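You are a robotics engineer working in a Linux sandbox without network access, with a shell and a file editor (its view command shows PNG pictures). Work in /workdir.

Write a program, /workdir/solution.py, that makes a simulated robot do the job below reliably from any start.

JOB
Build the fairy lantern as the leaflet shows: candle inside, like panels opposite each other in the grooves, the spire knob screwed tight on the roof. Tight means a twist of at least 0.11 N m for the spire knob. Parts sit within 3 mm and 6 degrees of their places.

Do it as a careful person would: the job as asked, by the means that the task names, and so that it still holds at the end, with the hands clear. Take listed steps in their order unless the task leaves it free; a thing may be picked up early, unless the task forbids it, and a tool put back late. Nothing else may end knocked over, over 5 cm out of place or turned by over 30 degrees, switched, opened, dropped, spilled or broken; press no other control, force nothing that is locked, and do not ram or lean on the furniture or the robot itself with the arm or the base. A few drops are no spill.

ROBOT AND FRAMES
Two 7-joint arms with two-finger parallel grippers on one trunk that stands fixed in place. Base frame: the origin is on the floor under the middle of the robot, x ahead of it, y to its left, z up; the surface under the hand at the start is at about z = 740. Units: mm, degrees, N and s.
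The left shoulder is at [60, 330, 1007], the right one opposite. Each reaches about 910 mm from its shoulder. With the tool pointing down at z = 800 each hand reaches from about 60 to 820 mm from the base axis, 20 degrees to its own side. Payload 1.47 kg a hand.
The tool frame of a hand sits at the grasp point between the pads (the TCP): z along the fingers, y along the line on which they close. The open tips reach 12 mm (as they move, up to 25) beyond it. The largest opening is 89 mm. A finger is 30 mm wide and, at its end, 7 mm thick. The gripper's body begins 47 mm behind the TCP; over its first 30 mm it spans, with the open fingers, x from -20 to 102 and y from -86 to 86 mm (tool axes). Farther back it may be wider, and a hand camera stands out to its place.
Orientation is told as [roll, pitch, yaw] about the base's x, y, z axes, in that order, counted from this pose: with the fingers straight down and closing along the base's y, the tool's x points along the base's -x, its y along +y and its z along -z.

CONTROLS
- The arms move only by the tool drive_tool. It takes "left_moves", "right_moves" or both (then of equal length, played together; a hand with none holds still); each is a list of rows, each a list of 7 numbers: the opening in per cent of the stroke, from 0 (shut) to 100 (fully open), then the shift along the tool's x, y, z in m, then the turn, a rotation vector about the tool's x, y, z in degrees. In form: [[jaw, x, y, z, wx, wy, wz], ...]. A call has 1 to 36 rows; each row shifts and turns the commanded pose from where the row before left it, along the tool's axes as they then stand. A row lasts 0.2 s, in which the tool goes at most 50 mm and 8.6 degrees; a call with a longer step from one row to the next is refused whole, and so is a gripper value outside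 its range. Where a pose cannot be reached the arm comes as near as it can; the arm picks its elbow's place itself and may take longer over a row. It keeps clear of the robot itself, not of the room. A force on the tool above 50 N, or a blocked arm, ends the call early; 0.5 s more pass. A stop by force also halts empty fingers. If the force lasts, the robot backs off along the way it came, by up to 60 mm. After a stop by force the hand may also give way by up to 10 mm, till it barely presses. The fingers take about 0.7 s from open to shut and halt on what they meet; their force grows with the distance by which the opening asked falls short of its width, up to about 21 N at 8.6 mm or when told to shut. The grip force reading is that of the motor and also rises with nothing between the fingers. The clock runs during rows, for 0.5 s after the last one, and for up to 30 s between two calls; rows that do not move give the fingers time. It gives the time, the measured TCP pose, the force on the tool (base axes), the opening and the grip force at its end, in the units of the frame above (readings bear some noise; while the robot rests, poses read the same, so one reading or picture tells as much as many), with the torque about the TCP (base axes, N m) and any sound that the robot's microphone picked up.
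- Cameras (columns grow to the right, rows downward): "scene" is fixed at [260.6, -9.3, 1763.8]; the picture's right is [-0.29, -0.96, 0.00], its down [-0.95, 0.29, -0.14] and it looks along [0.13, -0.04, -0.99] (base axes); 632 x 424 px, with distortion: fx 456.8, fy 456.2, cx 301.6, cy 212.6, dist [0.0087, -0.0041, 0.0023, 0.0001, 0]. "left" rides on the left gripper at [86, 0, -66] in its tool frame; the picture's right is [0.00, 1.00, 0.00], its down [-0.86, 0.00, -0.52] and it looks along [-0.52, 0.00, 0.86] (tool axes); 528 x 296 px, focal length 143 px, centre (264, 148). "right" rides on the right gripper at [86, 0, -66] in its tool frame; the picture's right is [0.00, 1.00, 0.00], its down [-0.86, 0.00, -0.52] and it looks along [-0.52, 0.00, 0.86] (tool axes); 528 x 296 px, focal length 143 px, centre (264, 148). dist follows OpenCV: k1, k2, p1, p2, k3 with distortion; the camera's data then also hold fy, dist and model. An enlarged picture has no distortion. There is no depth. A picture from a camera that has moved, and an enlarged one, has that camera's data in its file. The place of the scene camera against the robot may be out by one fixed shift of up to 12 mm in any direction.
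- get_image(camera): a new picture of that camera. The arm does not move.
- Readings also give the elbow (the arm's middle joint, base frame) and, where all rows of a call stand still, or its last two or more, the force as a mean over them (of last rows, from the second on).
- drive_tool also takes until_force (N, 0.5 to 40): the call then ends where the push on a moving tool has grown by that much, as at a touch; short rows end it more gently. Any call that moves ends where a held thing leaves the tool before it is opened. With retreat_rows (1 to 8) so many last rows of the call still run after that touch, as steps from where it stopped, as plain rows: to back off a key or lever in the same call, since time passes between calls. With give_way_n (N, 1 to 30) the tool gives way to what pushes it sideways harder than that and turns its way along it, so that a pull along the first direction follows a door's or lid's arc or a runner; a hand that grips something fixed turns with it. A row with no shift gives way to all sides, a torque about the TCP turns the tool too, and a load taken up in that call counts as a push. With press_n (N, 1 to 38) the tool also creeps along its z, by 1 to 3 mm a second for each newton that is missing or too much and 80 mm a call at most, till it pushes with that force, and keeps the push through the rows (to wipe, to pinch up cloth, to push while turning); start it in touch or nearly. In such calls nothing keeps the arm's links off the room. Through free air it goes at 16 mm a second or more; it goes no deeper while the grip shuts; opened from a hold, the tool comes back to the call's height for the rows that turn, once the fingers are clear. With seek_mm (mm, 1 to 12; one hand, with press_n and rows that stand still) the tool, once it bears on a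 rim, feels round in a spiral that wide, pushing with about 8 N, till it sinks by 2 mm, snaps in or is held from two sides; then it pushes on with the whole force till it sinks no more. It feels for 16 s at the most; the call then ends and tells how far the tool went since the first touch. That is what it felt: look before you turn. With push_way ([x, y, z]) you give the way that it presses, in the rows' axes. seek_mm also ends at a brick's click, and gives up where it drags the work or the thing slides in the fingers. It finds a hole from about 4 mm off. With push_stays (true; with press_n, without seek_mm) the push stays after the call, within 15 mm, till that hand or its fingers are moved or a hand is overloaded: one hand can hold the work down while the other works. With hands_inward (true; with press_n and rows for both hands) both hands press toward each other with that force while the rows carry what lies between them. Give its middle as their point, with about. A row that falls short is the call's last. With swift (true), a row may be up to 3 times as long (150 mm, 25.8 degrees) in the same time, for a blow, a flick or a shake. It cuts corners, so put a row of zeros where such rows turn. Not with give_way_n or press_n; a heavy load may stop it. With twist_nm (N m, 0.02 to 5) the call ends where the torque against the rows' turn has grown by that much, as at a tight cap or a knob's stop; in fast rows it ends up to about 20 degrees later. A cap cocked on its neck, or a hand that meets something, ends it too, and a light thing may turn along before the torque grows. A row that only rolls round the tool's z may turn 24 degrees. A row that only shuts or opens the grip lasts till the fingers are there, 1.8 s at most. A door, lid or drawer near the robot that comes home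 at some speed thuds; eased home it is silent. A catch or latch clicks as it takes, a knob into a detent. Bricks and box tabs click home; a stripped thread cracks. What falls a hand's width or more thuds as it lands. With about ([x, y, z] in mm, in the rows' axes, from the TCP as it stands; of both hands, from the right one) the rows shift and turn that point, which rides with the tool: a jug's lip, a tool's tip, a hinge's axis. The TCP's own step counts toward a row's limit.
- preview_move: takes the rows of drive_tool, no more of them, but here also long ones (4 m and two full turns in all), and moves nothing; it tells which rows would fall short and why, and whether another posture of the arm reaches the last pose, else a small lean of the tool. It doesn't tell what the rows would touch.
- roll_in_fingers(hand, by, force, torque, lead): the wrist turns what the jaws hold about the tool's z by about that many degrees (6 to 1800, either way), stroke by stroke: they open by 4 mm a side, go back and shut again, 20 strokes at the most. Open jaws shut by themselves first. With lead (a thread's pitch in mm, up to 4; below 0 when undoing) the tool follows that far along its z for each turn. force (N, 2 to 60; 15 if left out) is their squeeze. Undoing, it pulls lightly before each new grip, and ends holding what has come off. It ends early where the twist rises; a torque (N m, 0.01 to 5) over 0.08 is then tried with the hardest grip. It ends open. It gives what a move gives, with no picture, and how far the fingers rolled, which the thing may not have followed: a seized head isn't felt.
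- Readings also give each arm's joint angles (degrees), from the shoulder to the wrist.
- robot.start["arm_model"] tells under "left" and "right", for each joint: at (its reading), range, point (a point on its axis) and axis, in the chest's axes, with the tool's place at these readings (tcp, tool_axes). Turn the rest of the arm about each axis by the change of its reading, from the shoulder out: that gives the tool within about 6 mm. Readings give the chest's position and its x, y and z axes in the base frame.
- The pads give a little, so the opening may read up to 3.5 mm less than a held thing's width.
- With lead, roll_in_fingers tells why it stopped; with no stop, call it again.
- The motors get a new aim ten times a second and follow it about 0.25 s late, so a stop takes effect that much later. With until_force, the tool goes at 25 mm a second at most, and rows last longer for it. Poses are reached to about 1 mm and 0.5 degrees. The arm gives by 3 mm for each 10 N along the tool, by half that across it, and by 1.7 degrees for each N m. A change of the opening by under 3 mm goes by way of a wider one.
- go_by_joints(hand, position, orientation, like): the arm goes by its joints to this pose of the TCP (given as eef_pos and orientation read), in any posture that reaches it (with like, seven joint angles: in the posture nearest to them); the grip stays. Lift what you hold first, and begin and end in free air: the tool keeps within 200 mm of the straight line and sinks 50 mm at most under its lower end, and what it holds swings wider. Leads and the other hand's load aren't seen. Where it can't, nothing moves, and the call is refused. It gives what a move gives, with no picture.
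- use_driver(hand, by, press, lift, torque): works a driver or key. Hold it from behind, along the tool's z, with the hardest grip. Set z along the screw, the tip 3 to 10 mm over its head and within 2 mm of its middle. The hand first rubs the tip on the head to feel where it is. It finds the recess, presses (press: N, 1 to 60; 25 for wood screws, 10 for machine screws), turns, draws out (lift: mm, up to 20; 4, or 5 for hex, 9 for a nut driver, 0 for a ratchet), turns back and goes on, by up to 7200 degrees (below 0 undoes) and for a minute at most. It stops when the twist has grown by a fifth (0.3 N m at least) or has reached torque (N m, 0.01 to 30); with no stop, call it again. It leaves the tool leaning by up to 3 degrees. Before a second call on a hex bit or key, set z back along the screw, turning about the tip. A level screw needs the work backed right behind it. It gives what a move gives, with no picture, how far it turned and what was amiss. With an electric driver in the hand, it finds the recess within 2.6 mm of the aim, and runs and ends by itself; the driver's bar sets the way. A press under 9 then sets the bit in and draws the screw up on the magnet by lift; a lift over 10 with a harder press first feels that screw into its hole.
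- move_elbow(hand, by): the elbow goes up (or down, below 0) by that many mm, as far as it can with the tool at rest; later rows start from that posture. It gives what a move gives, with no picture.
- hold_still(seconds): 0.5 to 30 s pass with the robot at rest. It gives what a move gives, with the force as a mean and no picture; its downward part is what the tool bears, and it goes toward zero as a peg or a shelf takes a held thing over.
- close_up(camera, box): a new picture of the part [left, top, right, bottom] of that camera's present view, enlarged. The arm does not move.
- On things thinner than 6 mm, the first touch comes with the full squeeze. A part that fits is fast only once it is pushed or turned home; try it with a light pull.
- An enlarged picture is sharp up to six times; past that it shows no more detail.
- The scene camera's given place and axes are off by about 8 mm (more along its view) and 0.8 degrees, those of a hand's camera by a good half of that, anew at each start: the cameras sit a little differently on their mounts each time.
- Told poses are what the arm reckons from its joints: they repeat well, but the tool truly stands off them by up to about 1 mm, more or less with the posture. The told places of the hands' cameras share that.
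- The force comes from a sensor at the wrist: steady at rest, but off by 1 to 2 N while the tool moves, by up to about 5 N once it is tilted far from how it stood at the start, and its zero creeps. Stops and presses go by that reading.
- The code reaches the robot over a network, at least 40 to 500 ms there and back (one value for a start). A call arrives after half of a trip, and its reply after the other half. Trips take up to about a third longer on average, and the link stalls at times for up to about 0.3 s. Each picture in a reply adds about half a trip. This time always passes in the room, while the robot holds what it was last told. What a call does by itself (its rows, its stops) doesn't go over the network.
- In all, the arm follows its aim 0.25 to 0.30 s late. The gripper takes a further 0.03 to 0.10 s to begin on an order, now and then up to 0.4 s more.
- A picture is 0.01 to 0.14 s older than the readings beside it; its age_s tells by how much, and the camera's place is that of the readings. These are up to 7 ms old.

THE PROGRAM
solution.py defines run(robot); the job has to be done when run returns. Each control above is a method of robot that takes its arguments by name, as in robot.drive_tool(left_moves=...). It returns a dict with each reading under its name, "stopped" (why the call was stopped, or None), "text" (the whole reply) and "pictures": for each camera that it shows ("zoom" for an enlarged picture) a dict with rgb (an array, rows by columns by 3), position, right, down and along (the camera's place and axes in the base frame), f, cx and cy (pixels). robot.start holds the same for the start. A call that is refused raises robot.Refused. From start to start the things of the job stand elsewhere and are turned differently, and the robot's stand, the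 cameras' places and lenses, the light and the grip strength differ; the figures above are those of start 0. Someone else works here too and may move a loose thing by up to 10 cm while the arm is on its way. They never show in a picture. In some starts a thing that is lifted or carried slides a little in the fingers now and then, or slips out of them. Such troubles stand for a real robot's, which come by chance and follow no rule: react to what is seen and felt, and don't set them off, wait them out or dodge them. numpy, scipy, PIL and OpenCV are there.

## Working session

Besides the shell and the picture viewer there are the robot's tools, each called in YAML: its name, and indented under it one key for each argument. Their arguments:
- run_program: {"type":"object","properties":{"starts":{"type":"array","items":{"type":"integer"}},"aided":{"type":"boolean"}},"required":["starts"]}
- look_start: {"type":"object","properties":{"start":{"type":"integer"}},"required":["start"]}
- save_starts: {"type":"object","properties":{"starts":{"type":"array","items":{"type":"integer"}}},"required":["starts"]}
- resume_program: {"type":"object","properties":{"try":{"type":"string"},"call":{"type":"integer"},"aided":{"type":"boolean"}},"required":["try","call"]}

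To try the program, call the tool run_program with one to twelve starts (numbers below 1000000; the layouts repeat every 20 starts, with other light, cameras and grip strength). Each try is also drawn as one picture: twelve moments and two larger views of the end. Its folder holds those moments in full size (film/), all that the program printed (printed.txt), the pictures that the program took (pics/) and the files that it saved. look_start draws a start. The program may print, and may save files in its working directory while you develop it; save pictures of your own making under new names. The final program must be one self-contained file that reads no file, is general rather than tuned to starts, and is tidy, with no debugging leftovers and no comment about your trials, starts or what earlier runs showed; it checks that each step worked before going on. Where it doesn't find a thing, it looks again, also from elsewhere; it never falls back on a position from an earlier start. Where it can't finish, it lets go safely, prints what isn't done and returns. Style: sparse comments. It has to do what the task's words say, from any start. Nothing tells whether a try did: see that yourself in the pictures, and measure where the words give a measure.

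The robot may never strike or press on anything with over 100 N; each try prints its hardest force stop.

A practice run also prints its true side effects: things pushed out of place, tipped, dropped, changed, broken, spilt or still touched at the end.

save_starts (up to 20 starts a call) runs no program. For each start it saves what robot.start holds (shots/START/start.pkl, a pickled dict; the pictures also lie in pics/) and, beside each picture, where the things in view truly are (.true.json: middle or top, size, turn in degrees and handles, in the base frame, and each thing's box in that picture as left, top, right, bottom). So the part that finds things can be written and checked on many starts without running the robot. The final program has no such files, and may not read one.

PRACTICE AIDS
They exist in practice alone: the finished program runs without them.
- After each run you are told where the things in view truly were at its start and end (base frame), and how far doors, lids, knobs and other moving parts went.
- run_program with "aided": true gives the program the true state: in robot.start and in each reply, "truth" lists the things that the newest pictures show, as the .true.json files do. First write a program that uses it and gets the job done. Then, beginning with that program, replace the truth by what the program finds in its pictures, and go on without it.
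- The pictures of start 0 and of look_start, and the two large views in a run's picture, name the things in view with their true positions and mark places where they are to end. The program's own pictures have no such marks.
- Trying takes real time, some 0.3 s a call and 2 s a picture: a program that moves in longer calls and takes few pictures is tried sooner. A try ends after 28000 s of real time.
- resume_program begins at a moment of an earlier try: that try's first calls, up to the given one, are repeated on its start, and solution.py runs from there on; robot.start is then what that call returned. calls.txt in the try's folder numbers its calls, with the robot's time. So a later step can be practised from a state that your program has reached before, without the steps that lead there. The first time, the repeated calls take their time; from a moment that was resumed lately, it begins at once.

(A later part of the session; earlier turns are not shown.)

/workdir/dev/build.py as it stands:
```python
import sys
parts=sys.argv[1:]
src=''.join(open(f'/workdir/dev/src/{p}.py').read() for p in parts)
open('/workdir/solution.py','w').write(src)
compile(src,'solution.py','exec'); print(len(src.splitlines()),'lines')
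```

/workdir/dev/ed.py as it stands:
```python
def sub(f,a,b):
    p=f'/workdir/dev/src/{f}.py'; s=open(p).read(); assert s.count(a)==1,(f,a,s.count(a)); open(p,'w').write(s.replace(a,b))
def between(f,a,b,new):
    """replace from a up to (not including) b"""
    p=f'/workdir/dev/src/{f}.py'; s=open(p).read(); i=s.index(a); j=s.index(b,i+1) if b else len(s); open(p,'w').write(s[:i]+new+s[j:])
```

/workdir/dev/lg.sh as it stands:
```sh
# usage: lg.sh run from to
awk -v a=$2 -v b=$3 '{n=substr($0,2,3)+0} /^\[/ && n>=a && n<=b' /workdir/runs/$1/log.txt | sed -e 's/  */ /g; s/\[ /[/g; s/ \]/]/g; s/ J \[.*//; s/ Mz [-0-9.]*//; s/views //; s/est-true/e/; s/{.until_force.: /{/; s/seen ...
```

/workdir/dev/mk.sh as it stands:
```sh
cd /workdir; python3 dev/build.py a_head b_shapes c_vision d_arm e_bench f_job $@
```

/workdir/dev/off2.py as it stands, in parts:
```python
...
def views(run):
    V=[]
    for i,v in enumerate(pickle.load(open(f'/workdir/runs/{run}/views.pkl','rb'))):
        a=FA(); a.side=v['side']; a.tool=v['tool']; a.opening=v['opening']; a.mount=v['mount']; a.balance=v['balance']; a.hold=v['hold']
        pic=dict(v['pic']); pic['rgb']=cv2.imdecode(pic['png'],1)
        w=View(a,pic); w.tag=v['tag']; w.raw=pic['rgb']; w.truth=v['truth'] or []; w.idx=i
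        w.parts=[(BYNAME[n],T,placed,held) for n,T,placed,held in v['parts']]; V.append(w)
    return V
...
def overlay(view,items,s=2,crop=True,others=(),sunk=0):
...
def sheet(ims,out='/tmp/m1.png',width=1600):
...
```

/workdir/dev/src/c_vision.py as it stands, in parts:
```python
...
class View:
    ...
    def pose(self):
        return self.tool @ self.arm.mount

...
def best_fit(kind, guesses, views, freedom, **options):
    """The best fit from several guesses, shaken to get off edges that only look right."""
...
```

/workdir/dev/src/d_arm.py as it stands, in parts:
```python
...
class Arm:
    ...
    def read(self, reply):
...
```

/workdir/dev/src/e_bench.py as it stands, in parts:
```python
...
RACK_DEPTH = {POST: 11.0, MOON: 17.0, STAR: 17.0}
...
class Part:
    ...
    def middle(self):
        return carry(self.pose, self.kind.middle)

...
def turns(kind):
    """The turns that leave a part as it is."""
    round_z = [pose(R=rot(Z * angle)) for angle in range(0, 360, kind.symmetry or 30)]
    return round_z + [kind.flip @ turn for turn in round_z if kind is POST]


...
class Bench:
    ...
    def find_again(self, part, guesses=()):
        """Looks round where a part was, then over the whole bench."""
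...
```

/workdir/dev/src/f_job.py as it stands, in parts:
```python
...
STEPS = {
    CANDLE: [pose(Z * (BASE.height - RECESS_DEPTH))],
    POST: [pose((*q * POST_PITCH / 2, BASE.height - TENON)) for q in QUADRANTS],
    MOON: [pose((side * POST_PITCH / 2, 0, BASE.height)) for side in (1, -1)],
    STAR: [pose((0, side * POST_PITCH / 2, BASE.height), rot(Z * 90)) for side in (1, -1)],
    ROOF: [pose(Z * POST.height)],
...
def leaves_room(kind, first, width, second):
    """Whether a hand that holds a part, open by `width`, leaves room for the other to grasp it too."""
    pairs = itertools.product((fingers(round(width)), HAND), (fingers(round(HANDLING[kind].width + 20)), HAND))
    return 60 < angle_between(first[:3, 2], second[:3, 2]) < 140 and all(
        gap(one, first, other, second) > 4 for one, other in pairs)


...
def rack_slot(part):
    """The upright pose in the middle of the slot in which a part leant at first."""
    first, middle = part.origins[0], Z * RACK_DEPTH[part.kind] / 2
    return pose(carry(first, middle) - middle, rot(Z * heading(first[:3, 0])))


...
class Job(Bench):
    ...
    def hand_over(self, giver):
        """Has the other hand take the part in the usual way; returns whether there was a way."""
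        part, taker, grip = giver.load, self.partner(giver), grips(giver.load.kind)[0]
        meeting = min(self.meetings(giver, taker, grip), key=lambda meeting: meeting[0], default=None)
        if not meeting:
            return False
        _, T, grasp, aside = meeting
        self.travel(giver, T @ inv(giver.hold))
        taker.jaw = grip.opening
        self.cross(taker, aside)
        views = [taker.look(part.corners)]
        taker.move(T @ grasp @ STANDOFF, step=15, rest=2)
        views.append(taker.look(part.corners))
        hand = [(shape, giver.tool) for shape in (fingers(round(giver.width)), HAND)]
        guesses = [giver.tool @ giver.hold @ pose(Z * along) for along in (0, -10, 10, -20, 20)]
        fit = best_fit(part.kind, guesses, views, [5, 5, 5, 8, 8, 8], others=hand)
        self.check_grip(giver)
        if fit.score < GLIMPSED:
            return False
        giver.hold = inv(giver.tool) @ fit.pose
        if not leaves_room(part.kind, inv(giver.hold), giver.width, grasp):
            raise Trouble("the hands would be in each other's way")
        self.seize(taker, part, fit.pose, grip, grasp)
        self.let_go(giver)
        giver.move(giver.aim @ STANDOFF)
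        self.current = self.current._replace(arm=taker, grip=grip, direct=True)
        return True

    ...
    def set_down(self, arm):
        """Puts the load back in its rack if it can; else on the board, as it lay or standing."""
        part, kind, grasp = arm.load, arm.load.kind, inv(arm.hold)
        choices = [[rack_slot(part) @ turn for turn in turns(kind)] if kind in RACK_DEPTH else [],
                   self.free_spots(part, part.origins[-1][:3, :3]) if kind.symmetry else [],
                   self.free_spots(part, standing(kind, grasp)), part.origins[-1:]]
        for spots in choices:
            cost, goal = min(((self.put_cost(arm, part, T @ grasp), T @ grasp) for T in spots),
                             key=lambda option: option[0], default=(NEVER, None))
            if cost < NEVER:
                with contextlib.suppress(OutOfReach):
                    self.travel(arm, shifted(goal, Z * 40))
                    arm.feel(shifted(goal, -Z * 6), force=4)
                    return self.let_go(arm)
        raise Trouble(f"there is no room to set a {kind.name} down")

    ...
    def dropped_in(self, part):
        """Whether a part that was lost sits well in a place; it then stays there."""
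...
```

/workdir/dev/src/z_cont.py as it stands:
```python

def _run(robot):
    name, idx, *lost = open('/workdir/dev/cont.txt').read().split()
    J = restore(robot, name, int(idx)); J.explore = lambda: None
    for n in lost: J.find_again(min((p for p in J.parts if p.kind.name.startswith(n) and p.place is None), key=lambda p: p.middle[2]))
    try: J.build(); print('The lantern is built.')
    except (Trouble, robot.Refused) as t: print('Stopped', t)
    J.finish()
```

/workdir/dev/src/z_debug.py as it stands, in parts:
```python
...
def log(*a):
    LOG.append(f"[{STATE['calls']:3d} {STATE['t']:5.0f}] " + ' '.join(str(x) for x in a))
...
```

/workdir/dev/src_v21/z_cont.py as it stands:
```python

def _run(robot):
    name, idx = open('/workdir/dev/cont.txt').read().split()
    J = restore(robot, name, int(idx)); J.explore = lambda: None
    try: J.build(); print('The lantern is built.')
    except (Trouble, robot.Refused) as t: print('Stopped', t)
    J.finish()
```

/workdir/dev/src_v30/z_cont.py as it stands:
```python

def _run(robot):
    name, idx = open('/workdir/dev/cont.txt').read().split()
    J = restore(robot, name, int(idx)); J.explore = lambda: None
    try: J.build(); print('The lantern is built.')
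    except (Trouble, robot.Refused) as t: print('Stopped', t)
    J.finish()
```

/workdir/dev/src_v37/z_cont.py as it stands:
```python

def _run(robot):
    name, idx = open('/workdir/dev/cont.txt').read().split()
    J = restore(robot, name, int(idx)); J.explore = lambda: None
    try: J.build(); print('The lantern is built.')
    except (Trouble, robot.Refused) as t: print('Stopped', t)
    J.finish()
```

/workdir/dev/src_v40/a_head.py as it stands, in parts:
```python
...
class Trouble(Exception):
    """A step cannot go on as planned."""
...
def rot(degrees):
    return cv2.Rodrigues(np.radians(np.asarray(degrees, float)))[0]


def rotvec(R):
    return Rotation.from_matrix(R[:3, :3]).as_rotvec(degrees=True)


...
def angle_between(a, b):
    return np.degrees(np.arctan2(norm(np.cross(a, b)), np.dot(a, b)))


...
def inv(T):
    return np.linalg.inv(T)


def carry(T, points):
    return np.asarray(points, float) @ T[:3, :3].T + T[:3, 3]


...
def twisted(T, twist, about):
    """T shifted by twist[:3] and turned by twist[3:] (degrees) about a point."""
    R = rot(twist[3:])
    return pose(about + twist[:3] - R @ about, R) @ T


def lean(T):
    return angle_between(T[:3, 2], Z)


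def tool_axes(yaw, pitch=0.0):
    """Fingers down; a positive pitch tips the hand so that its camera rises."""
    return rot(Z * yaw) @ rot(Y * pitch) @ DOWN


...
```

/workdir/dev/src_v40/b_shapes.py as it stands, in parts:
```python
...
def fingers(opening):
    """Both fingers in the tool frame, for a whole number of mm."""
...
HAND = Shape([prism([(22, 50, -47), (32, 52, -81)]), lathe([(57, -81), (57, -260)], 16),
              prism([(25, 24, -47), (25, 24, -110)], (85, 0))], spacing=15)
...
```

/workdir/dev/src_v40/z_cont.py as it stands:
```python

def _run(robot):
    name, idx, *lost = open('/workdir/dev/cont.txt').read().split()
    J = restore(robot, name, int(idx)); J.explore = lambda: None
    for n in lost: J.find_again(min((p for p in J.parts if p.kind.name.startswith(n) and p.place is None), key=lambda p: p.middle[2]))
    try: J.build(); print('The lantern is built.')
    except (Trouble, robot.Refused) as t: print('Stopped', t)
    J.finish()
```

```bash
cd /workdir && python3 dev/summ.py 044; sh dev/lg.sh 044_start1013 0 175 170 | grep -v ' fit ' | head -70
```

```text
== 044_start1013 The lantern is built.
   [ 8 598] find_again [560.1 -62.8 771.1] lean 76.8 yaw 101.0 cpu 16.7
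    post/l/p-90/c101 relay
   [ 68 736] TROUBLE in seize : a post was not gripped well
   [ 79 757] TROUBLE in seize : a post was not gripped well
   [ 92 786] TROUBLE in examine : a post is not where it was
   [100 803] find_again [390.1 229.5 776.4] lean 85.3 yaw 91.0 cpu 16.7
    post/l/p-90/c106 relay
   [122 865] hand_over done 
    post/l/p-90/c106 x2 sl3;
   [149 918] STOP drive_tool stopped in row 12 (left hand): the held thing left the tool; the commanded pose is now the measured one
   [149 918] TROUBLE in cross : a moon panel slipped out of the fingers
   [156 928] find_again [488.3 170. 763.7] lean 97.5 yaw 91.5 cpu 20.4
    moon/r/p-90/c135 relay
   [183 1005] hand_over done 
    moon/r/p-90/c134 sl3;
   [208 1058] STOP drive_tool stopped in row 16 (left hand): the held thing left the tool; the commanded pose is now the measured one
   [208 1058] TROUBLE in cross : a star panel slipped out of the fingers
   [215 1070] find_again [538.3 130.5 764.4] lean 92.5 yaw -92.4 cpu 18.0
   [223 1112] TROUBLE in fetch : a star panel lay where no hand could take it
   [233 1131] find_again [493.5 140.9 757.7] lean 90.1 yaw 91.5 cpu 22.2
   [241 1178] TROUBLE in fetch : a star panel lay where no hand could take it
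   [251 1194] find_again [400.9 135.6 753.1] lean 89.5 yaw 67.5 cpu 20.7
   [258 1234] TROUBLE in fetch : a star panel lay where no hand could take it
   [267 1247] find_again [360.1 121. 752.8] lean 90.3 yaw 167.0 cpu 22.1
    star/l/p90/c114 relay
   [280 1292] STOP drive_tool stopped in row 19 (left hand): the held thing left the tool; the commanded pose is now the measured one
   [280 1292] TROUBLE in cross : a star panel slipped out of the fingers
   [287 1302] find_again [364.9 119.7 753.6] lean 90.0 yaw -108.1 cpu 22.1
    star/r/p90/c141 relay
   [314 1375] hand_over done 
    star/r/p90/c143 x2; roof/l; spir/l dz7; [439  1685] 
[8 598] find_again [560.1 -62.8 771.1] lean 76.8 yaw 101.0 cpu 16.7
[8 598] plan moon cost 6.9 left at [537.5 37 820.6] pitch 0 w 3 -> [-116.8 259.1 2.2] 
[14 627] plan moon cost 6.4 left at [538.6 36.9 820.5] pitch 0 w 3 -> [-116.8 259.1 2.2] 
[20 636] seize left tcp [538.9 37.1 865.2] yaw -87 tip [-0 0.1] w 3.3 F [0.1 0.1 0]
[23 648] drive 10 {4} STOPPED left tcp [379.8 296.8 848] yaw 90 tip [-0.1 0] w 3.3 F [0 0 0.2]
[25 650] plan star cost 3.3 left at [494.9 -5.4 820.6] pitch 0 w 3 -> [-46.7 259.2 3.1] 
[31 659] plan star cost 3.6 left at [494.4 -5.9 820.4] pitch 0 w 3 -> [-46.7 259.2 3.1] 
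[36 668] seize left tcp [494.4 -5.2 864.9] yaw -180 tip [0.1 -0.1] w 3.3 F [-0.1 -0.1 -0.2]
[39 677] drive 10 {4} STOPPED left tcp [450.4 296.7 848.1] yaw 90 tip [-0.1 0.2] w 3.3 F [0.3 0 -0.2]
[41 680] plan post cost 101.2 left at [560.1 -62.8 771.1] pitch -90 w 18 relay -> [42.5 -42.5 10] 
[49 699] plan post cost 101.8 left at [559.5 -62.5 770.6] pitch -90 w 18 relay -> [42.5 -42.5 10] 
[55 711] drive 15 {4} STOPPED left tcp [553.9 -35.1 792.7] yaw 101 tip [12.8 2] w 29.7 F [-0.3 -0.2 0.2]
[57 713] seize left tcp [553.9 -35.3 793.2] yaw 101 tip [12.8 2] w 18.2 F [-0.4 -0.8 0.7]
[68 736] TROUBLE in seize : a post was not gripped well
[79 757] TROUBLE in seize : a post was not gripped well
[82 770] drive 10 {4} STOPPED left tcp [377.6 170.7 860.3] yaw 84 tip [90.4 -4.6] w 18.5 F [-1.5 -0.3 -0.7]
[83 771] SOUND ['heard: thud']
[84 773] plan post cost 4.7 right at [379 194.2 808.5] pitch 0 w 18 -> [42.5 -42.5 10] 
[92 786] TROUBLE in examine : a post is not where it was
[100 803] find_again [390.1 229.5 776.4] lean 85.3 yaw 91.0 cpu 16.7
[100 803] plan post cost 106.2 left at [390.1 229.5 776.4] pitch -90 w 18 relay -> [42.5 -42.5 10] 
[104 827] plan post cost 106.0 left at [390.1 229.2 776.5] pitch -90 w 18 relay -> [42.5 -42.5 10] 
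[108 836] drive 15 {4} STOPPED left tcp [376.8 198.6 789.5] yaw 65 tip [4.9 -0.3] w 29.7 F [0 -0.3 0.2]
[110 838] seize left tcp [376.8 198.5 789.6] yaw 65 tip [5 -0.3] w 18.5 F [0.4 -0.4 0.2]
[119 861] seize right tcp [481.9 13.5 992.9] yaw 150 tip [38.7 -22.8] w 18.2 F [-0.7 0 0.4]
[122 865] hand_over done 
[127 876] track_load slid 2.7 [537 -5.1 842.3] lean 0.1 yaw -0.3 
[129 879] drive 6 {6.0} STOPPED right tcp [537.7 -4.3 861.2] yaw -90 tip [0.2 -0.1] w 18.2 F [-0.5 0.6 1]
[129 879] put dz -1.0 right tcp [537.7 -4.3 861.2] yaw -90 tip [0.2 -0.1] w 18.2 F [-0.5 0.6 1]
[136 888] inspect ok 
[136 888] plan moon cost 10.5 left at [379.8 296.9 803.9] pitch 0 w 3 -> [42.5 0 20] 
[142 903] plan moon cost 23.6 left at [374.5 297.8 803.4] pitch 0 w 3 -> [42.5 0 20] 
[147 913] seize left tcp [369.4 297.7 847.1] yaw 90 tip [0.2 -6.7] w 3.3 F [0.7 0.5 -0.3]
[149 918] STOP drive_tool stopped in row 12 (left hand): the held thing left the tool; the commanded pose is now the measured one
[149 918] SOUND ['heard: thud']
[149 918] TROUBLE in cross : a moon slipped out of the fingers
[156 928] find_again [488.3 170 763.7] lean 97.5 yaw 91.5 cpu 20.4
[156 928] plan moon cost 134.7 right at [488.3 170 763.7] pitch -90 w 75 relay -> [42.5 0 20] 
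[164 966] plan moon cost 133.7 right at [489.5 170.6 763.2] pitch -90 w 75 relay -> [42.5 0 20] 
[171 978] seize right tcp [503.1 187 777] yaw -132 tip [10.3 0.2] w 75.6 F [-2.4 0.7 5.4]
```

View /workdir/runs/044_start1013/film.png

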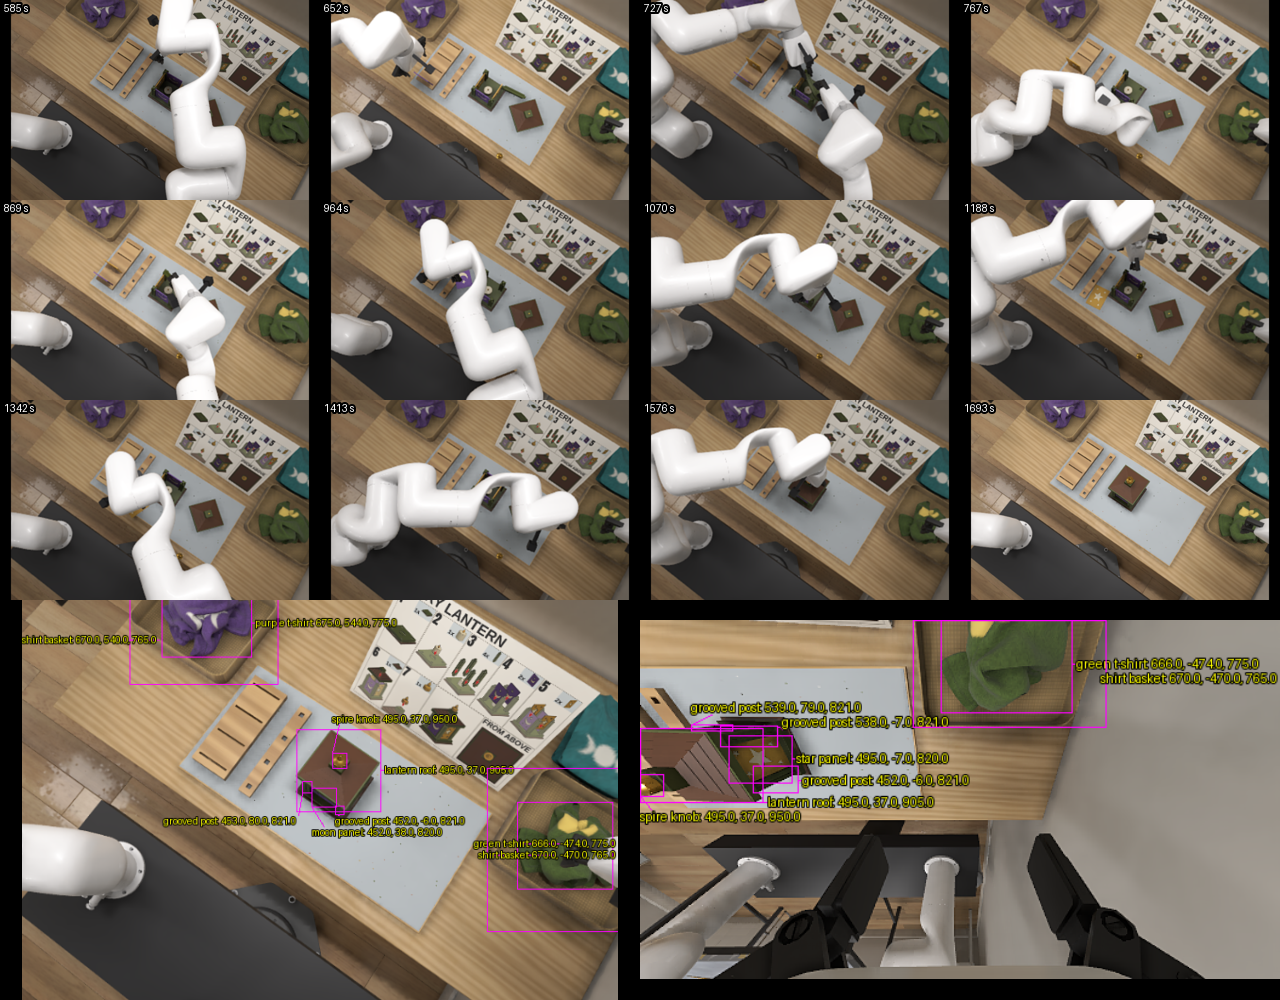

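```bash
cd /workdir && sh dev/lg.sh 044_start1013 49 82 200; cat > /tmp/t5.py <<'EOF'
exec(open('/workdir/dev/off2.py').read())
V=views('044_start1013')
H=[v for v in V if v.tag=='hand_over'][:6]
print([v.idx for v in H])
sheet([v.raw for v in H])
EOF
python3 /tmp/t5.py
```

```text
[49 699] fit post [9, 10] sc 0.83 [84 86] moved [0.5 0.5 0.3 0 0.3 -0.1] [559.5 -62.5 770.6] lean 77.1 yaw 100.6 
[49 699] plan post cost 101.8 left at [559.5 -62.5 770.6] pitch -90 w 18 relay -> [42.5 -42.5 10] 
[53 706] fit post [9, 10, 11] sc 0.81 [84 86 76] moved [-0.1 0.1 -0.1 0.1 0.1 -0.7] [559.4 -62.6 770.7] lean 77.2 yaw 97.4 
[55 711] drive 15 {4} STOPPED left tcp [553.9 -35.1 792.7] yaw 101 tip [12.8 2] w 29.7 F [-0.3 -0.2 0.2]
[57 713] seize left tcp [553.9 -35.3 793.2] yaw 101 tip [12.8 2] w 18.2 F [-0.4 -0.8 0.7]
[63 727] fit post [12, 13] sc 0.46 [64 20] moved [4.8 -0.8 -1.1 -1.5 0.9 1.8] [493.9 33.2 963.8] lean 136.0 yaw -122.6 
[68 736] TROUBLE in seize : a post was not gripped well
[74 749] fit post [14, 15] sc 0.50 [71 18] moved [2.8 -1.5 1.2 -1.1 -0.2 1.1] [488.2 23 977] lean 135.1 yaw -124.3 
[79 757] TROUBLE in seize : a post was not gripped well
[82 770] drive 10 {4} STOPPED left tcp [377.6 170.7 860.3] yaw 84 tip [90.4 -4.6] w 18.5 F [-1.5 -0.3 -0.7]
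[12, 13, 14, 15, 24, 25]
```

View /tmp/m1.png

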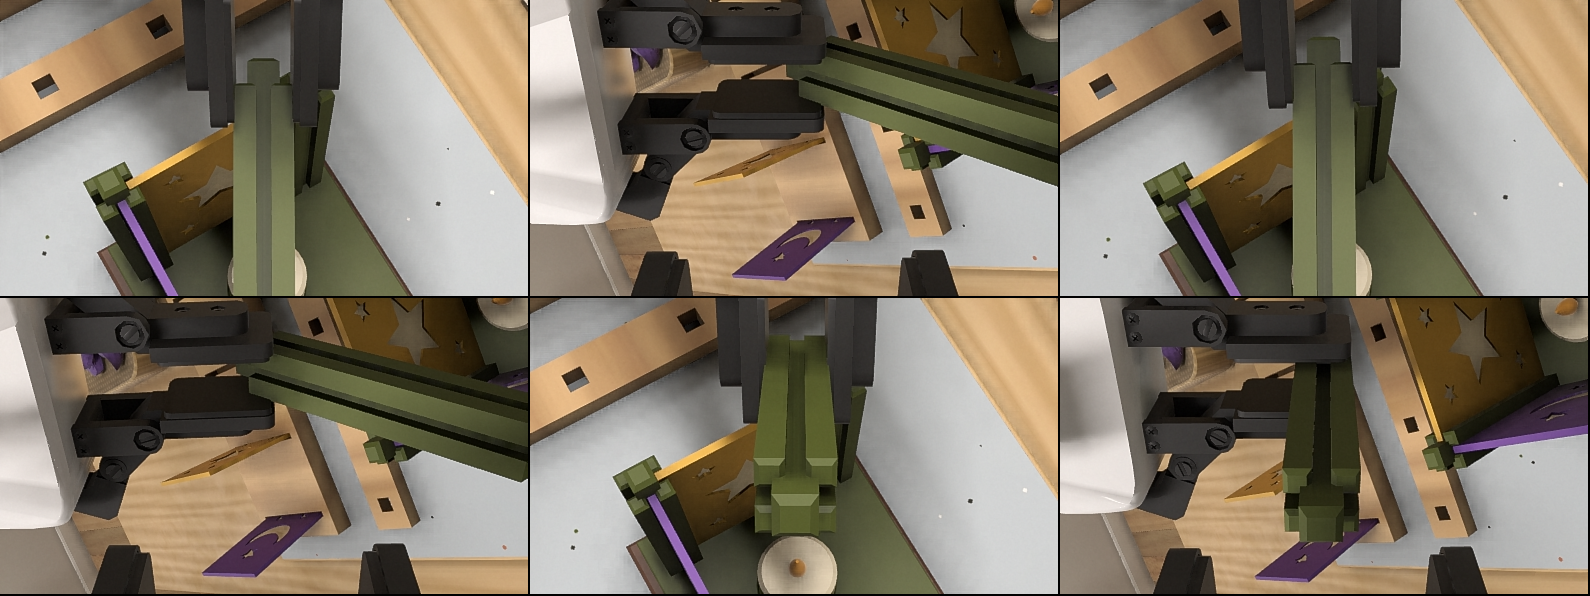

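```bash
cd /workdir && cat > /tmp/t5.py <<'EOF'
exec(open('/workdir/dev/off2.py').read())
V=views('044_start1013')
def test(i,tcp,yaw,tip):
    k=[n for n,p in enumerate(V[i].parts) if p[3]][0]; kind=V[i].parts[k][0]
    tool=pose(tcp,rot([*tip,0])@tool_axes(yaw)); grasp=inv(V[i-1].parts[k][1])@tool
    held=V[i].parts[k][1]; gt=held@grasp; print('grasp at',grasp[:3,3])
    hand=[(s,gt) for s in (fingers(18),HAND)]
    for swings,alongs in (((0,),(0,-10,10,-20,20)),((0,-20,20,-40,40,-60,60),(0,-10,10,-20,20))):
        t=time.process_time()
        G=[twisted(held@pose(Z*a),np.r_[0,0,0,gt[:3,1]*s],carry(gt,Z*20)) for s in swings for a in alongs]
        f=best_fit(kind,G,V[i:i+2],[5,5,5,8,8,8],others=hand)
        print(round(f.score,2),(f.scores*100).round(),'rot',rotvec(inv(gt)@f.pose@inv(held)@gt),'grasp',(inv(f.pose)@gt)[:3,3],'ang',angle_between(f.pose[:3,2],gt[:3,2]),round(time.process_time()-t,1))
    return [overlay(v,[(kind,f.pose)],s=1,crop=False) for v in V[i:i+2]]
sheet(test(12,(553.9,-35.3,793.2),101,(12.8,2))+test(24,(376.8,198.5,789.6),65,(5,-.3)),width=1100)
EOF
python3 /tmp/t5.py
```

```text
Traceback (most recent call last):
  File "/tmp/t5.py", line 14, in <module>
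    sheet(test(12,(553.9,-35.3,793.2),101,(12.8,2))+test(24,(376.8,198.5,789.6),65,(5,-.3)),width=1100)
          ~~~~^^^^^^^^^^^^^^^^^^^^^^^^^^^^^^^^^^^^^
  File "/tmp/t5.py", line 4, in test
    k=[n for n,p in enumerate(V[i].parts) if p[3]][0]; kind=V[i].parts[k][0]
      ~~~~~~~~~~~~~~~~~~~~~~~~~~~~~~~~~~~~~~~~~~~~^^^
IndexError: list index out of range
```

```bash
cd /workdir && sed -i 's/^V=views(.044_start1013.)/V=views("044_start1013"); print([(v.idx,v.tag,v.arm.side,[p[0].name for p in v.parts if p[3]]) for v in V[9:17]])/' /tmp/t5.py && python3 /tmp/t5.py 2>&1 | head -5; grep -n "parts=\[" dev/src/z_debug.py
```

```text
[(9, 'examine', 'left', []), (10, 'examine', 'left', []), (11, 'fetch', 'left', []), (12, 'hand_over', 'right', []), (13, 'hand_over', 'right', []), (14, 'hand_over', 'right', []), (15, 'hand_over', 'right', []), (16, 'examine', 'right', [])]
Traceback (most recent call last):
  File "/tmp/t5.py", line 14, in <module>
    sheet(test(12,(553.9,-35.3,793.2),101,(12.8,2))+test(24,(376.8,198.5,789.6),65,(5,-.3)),width=1100)
          ~~~~^^^^^^^^^^^^^^^^^^^^^^^^^^^^^^^^^^^^^
36:                     parts=[(p.kind.name, p.pose.copy(), p.place is not None, p is arm.load) for p in j.parts]))
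```

```bash
cd /workdir && sed -i 's/k=\[n for n,p in enumerate(V\[i\].parts) if p\[3\]\]\[0\]/k=max(range(len(V[i].parts)),key=lambda n:V[i].parts[n][1][2,3])/; s/; print(\[(v.idx.*$//' /tmp/t5.py && python3 /tmp/t5.py
```

```text
grasp at [-15.8   0.1  92.1]
0.45 [63. 20.] rot [-1.9  1.3 -1.5] grasp [-21.    0.6  92.9] ang 88.73016752817988 0.4
0.81 [79. 86.] rot [ -0.2 -51.5   1.1] grasp [-18.    0.4 122.4] ang 141.49698574015915 1.8
grasp at [-15.8  -0.3  27.7]
0.82 [82. 87.] rot [ 0.3 -0.   0.2] grasp [-15.3  -0.8  27.7] ang 90.03265565167318 0.4
0.82 [82. 87.] rot [ 0.3 -0.   0.2] grasp [-15.3  -0.8  27.7] ang 90.03265565167318 1.8
```

```bash
cd /workdir && python3 - <<'EOF'
exec(open('/workdir/dev/ed.py').read())
sub('f_job', """        guesses = [giver.tool @ giver.hold @ pose(Z * along) for along in (0, -10, 10, -20, 20)]
""", """        swings = [giver.tool @ pose(Z * 20, rot(Y * angle)) @ pose(-Z * 20) for angle in (0, -20, 20, -40, 40, -60, 60)]
        guesses = [swing @ giver.hold @ pose(Z * along) for swing in swings for along in (0, -10, 10, -20, 20)]
""")
sub('f_job', """        if not leaves_room(part.kind, inv(giver.hold), giver.width, grasp):
            raise Trouble("the hands would be in each other's way")
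""", """        if lean(inv(T) @ fit.pose) > 20 or not leaves_room(part.kind, inv(giver.hold), giver.width, grasp):
            raise Trouble(f"a {part.kind.name} has moved in the fingers")
""")
sub('f_job', """        choices = [[rack_slot(part) @ turn for turn in turns(kind)] if kind in RACK_DEPTH else [],
""", """        racked = kind in RACK_DEPTH and self.current.direct
        choices = [[rack_slot(part) @ turn for turn in turns(kind)] if racked else [],
""")
s=open('/workdir/dev/src/z_cont.py').read()
s=s.replace("""    for n in lost: J.find_again(min((p for p in J.parts if p.kind.name.startswith(n) and p.place is None), key=lambda p: p.middle[2]))
""","""    for n in lost:
        p = min((p for p in J.parts if p.kind.name.startswith(n) and p.place is None), key=lambda p: p.middle[2])
        J.find_again(p, [J.base.pose @ q for q in STEPS[p.kind]]); log('NOTE dropped in', J.dropped_in(p))
""")
open('/workdir/dev/src/z_cont.py','w').write(s)
EOF
awk 'length>120{print FILENAME": "FNR": "length}' dev/src/[a-f]_*.py; echo "042_start1013 75 star" > dev/cont.txt; sh dev/mk.sh z_debug z_resume z_cont
```

```text
1789 lines
```

resume_program:
  try: "042_start1013"
  call: 267

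```text
start 1013: the program ran to its end; ended at 820 s after 126 calls; force stops 0; side effects: none; picture: runs/045_start1013/film.png
truly, at the start (base frame, mm): electric candle middle [303.0, 31.0, 766.0], turned 122.0 degrees; grooved post middle [380.0, 195.0, 813.0], turned -90.0 degrees; grooved post middle [450.0, 195.0, 813.0], turned -90.0 degrees; grooved post middle [520.0, 195.0, 813.0], turned -90.0 degrees; grooved post middle [590.0, 195.0, 813.0], turned -90.0 degrees; moon panel middle [377.0, 297.0, 803.0], turned -90.0 degrees; star panel middle [447.0, 297.0, 803.0], turned -90.0 degrees; moon panel middle [587.0, 297.0, 803.0], turned -90.0 degrees; star panel middle [517.0, 297.0, 803.0], turned -90.0 degrees; lantern roof middle [504.0, -165.0, 785.0], turned 140.0 degrees; spire knob middle [290.0, -165.0, 759.0], turned -99.0 degrees; lantern base middle [495.0, 35.0, 761.0], turned -90.0 degrees; lantern project board middle [485.0, 35.0, 754.0], turned -90.0 degrees; lantern leaflet middle [801.0, -73.0, 873.0], turned -92.0 degrees
truly, at the end (base frame, mm): electric candle middle [495.0, 34.0, 791.0], turned 33.0 degrees; grooved post middle [537.0, -8.0, 821.0], turned 90.0 degrees; grooved post middle [452.0, -8.0, 821.0], turned 89.0 degrees; grooved post middle [452.0, 78.0, 821.0], turned -91.0 degrees; grooved post middle [538.0, 78.0, 821.0], turned -91.0 degrees; moon panel middle [538.0, 34.0, 820.0], turned 90.0 degrees; star panel middle [494.0, -8.0, 820.0], turned -1.0 degrees; moon panel middle [452.0, 36.0, 820.0], turned -91.0 degrees; star panel middle [496.0, 78.0, 820.0], turned -1.0 degrees; lantern roof middle [495.0, 35.0, 905.0], turned 179.0 degrees; spire knob middle [495.0, 35.0, 950.0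], turned 14.0 degrees; green t-shirt middle [666.0, -474.0, 775.0], its own corners (two of the hem, then the upper outer ends) [[622.0, -474.0, 745.0], [665.0, -490.0, 745.0], [714.0, -554.0, 745.0], [655.0, -368.0, 747.0]], the middle of its top edge [716.0, -449.0, 745.0], 20% lying open; shirt basket middle [670.0, -470.0, 765.0], turned -90.0 degrees; purple t-shirt middle [675.0, 544.0, 775.0], its own corners (two of the hem, then the upper outer ends) [[718.0, 544.0, 745.0], [675.0, 560.0, 745.0], [626.0, 624.0, 745.0], [685.0, 438.0, 747.0]], the middle of its top edge [624.0, 520.0, 745.0], 20% lying open; shirt basket middle [670.0, 540.0, 765.0], turned -90.0 degrees
The lantern is built.
t 820 calls 126 cpu 29
```

```bash
cd /workdir; grep NOTE runs/045*/log.txt; python3 dev/summ.py 042_start1010 042_start1011 042_start1012 042_start1014 042_start1015 042_start1016 042_start1017 042_start1018 042_start1019 | cut -c1-200;  for d in runs/042_* runs/04[45]*; do echo -n "$(grep ' twist ' $d/log.txt | tail -1 | awk '{for(i=1;i<=NF;i++) if($i=="twist") printf "%s ", $(i+1)}')"; done; cp -r dev/src dev/src_v45; sh dev/mk.sh z_debug
```

```text
[ 11   533] NOTE dropped in True
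== 042_start1010 The lantern is built.
    cand/l; post/l; post/l; post/l+p; post/r+p; moon/l; moon/l/p-30/c52; star/l; star/l; roof/r; spir/r/c63 dz8; [407   913] 
== 042_start1011 The lantern is built.
    cand/l; post/l;
   [126 262] STOP drive_tool stopped in row 8 (left hand): the held thing left the tool; the commanded pose is now the measured one
   [126 262] TROUBLE in cross : a post slipped out of the fingers
   [137 280] find_again [471.8 82.2 806.5] lean 43.9 yaw 11.8 cpu 23.0
    post/l+p; post/l+p; post/r/p90/c110 relay
   [212 456] hand_over done 
    post/r/p90/c110+p dz120; moon/l; moon/l; star/l; star/l sl6 dz-6; roof/r/p15; spir/l/c47 dz7; [426   984] 
== 042_start1012 The lantern is built.
    cand/r/p-30/c64; post/l; post/l+p; post/l; post/l+p; moon/l; moon/l; star/l; star/l; roof/r; spir/r/p30/c104 relay spir/r dz7; [398   905] 
== 042_start1014 The lantern is built.
    cand/l; post/l; post/l+p; post/l; post/l+p; moon/l; moon/l x2 sl3 dz5; star/l; star/l sl3 dz2; roof/r; spir/r/c72 dz6; [368   864] 
== 042_start1015 The lantern is built.
    cand/r; post/l; post/l+p; post/l+p; post/l+p; moon/l; moon/r; star/l; star/l; roof/r;
   [296 622] TROUBLE in fetch : a spire knob is not where it was
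   [302 632] find_again [ 417. -304.4 769.7] lean 0.4 yaw -0.0 cpu 9.4
    spir/r dz6; [386   862] 
== 042_start1016 The lantern is built.
    cand/l/p-30/c62; post/r; post/l+p; post/l; post/l; moon/r; moon/l; star/r; star/l;
   [291 700] TROUBLE in fetch : a roof is not where it was
   [298 715] find_again [ 596.8 -280.2 785.1] lean 0.1 yaw 68.0 cpu 27.8
    roof/r/p15; spir/r/p-30/c120 relay spir/r dz6; [417  1083] 
== 042_start1017 The lantern is built.
    cand/l; post/l+p; post/l; post/l+p; post/l+p; moon/l; moon/l; star/l; star/l; roof/r; spir/r dz6; [368   779] 
== 042_start1018 The lantern is built.
    cand/l; post/l+p; post/l sl5; post/l+p; post/l+p; moon/l; moon/l sl3 dz2; star/l; star/l; roof/l; spir/r dz7; [369   932] 
== 042_start1019 The lantern is built.
    cand/l/p-15; post/l sl3; post/l;
   [142 266] STOP drive_tool stopped in row 15 (left hand): the held thing left the tool; the commanded pose is now the measured one
   [142 266] TROUBLE in cross : a post slipped out of the fingers
   [150 278] find_again [541.3 76.2 759.8] lean 89.9 yaw 85.5 cpu 22.0
   [162 320] STOP drive_tool stopped in row 6 (left hand): the held thing left the tool; the commanded pose is now the measured one
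   [162 320] TROUBLE in cross : a post slipped out of the fingers
   [169 330] find_again [466.5 127.7 813.4] lean 25.4 yaw -91.5 cpu 17.0
    post/l/p90/c99 relay
   [194 400] hand_over done 
    post/l/p65/c100 dz120; post/r/p-90/c133 relay
   [232 476] hand_over done 
    post/r/p-90/c130 x2 sl2 dz120; moon/l; moon/l; star/l; star/l; roof/r; spir/r/c42 dz7; [440   972] 
0.33 0.31 0.27 0.35 0.32 0.25 0.24 0.24 0.30 0.24 0.26 1750 lines
```

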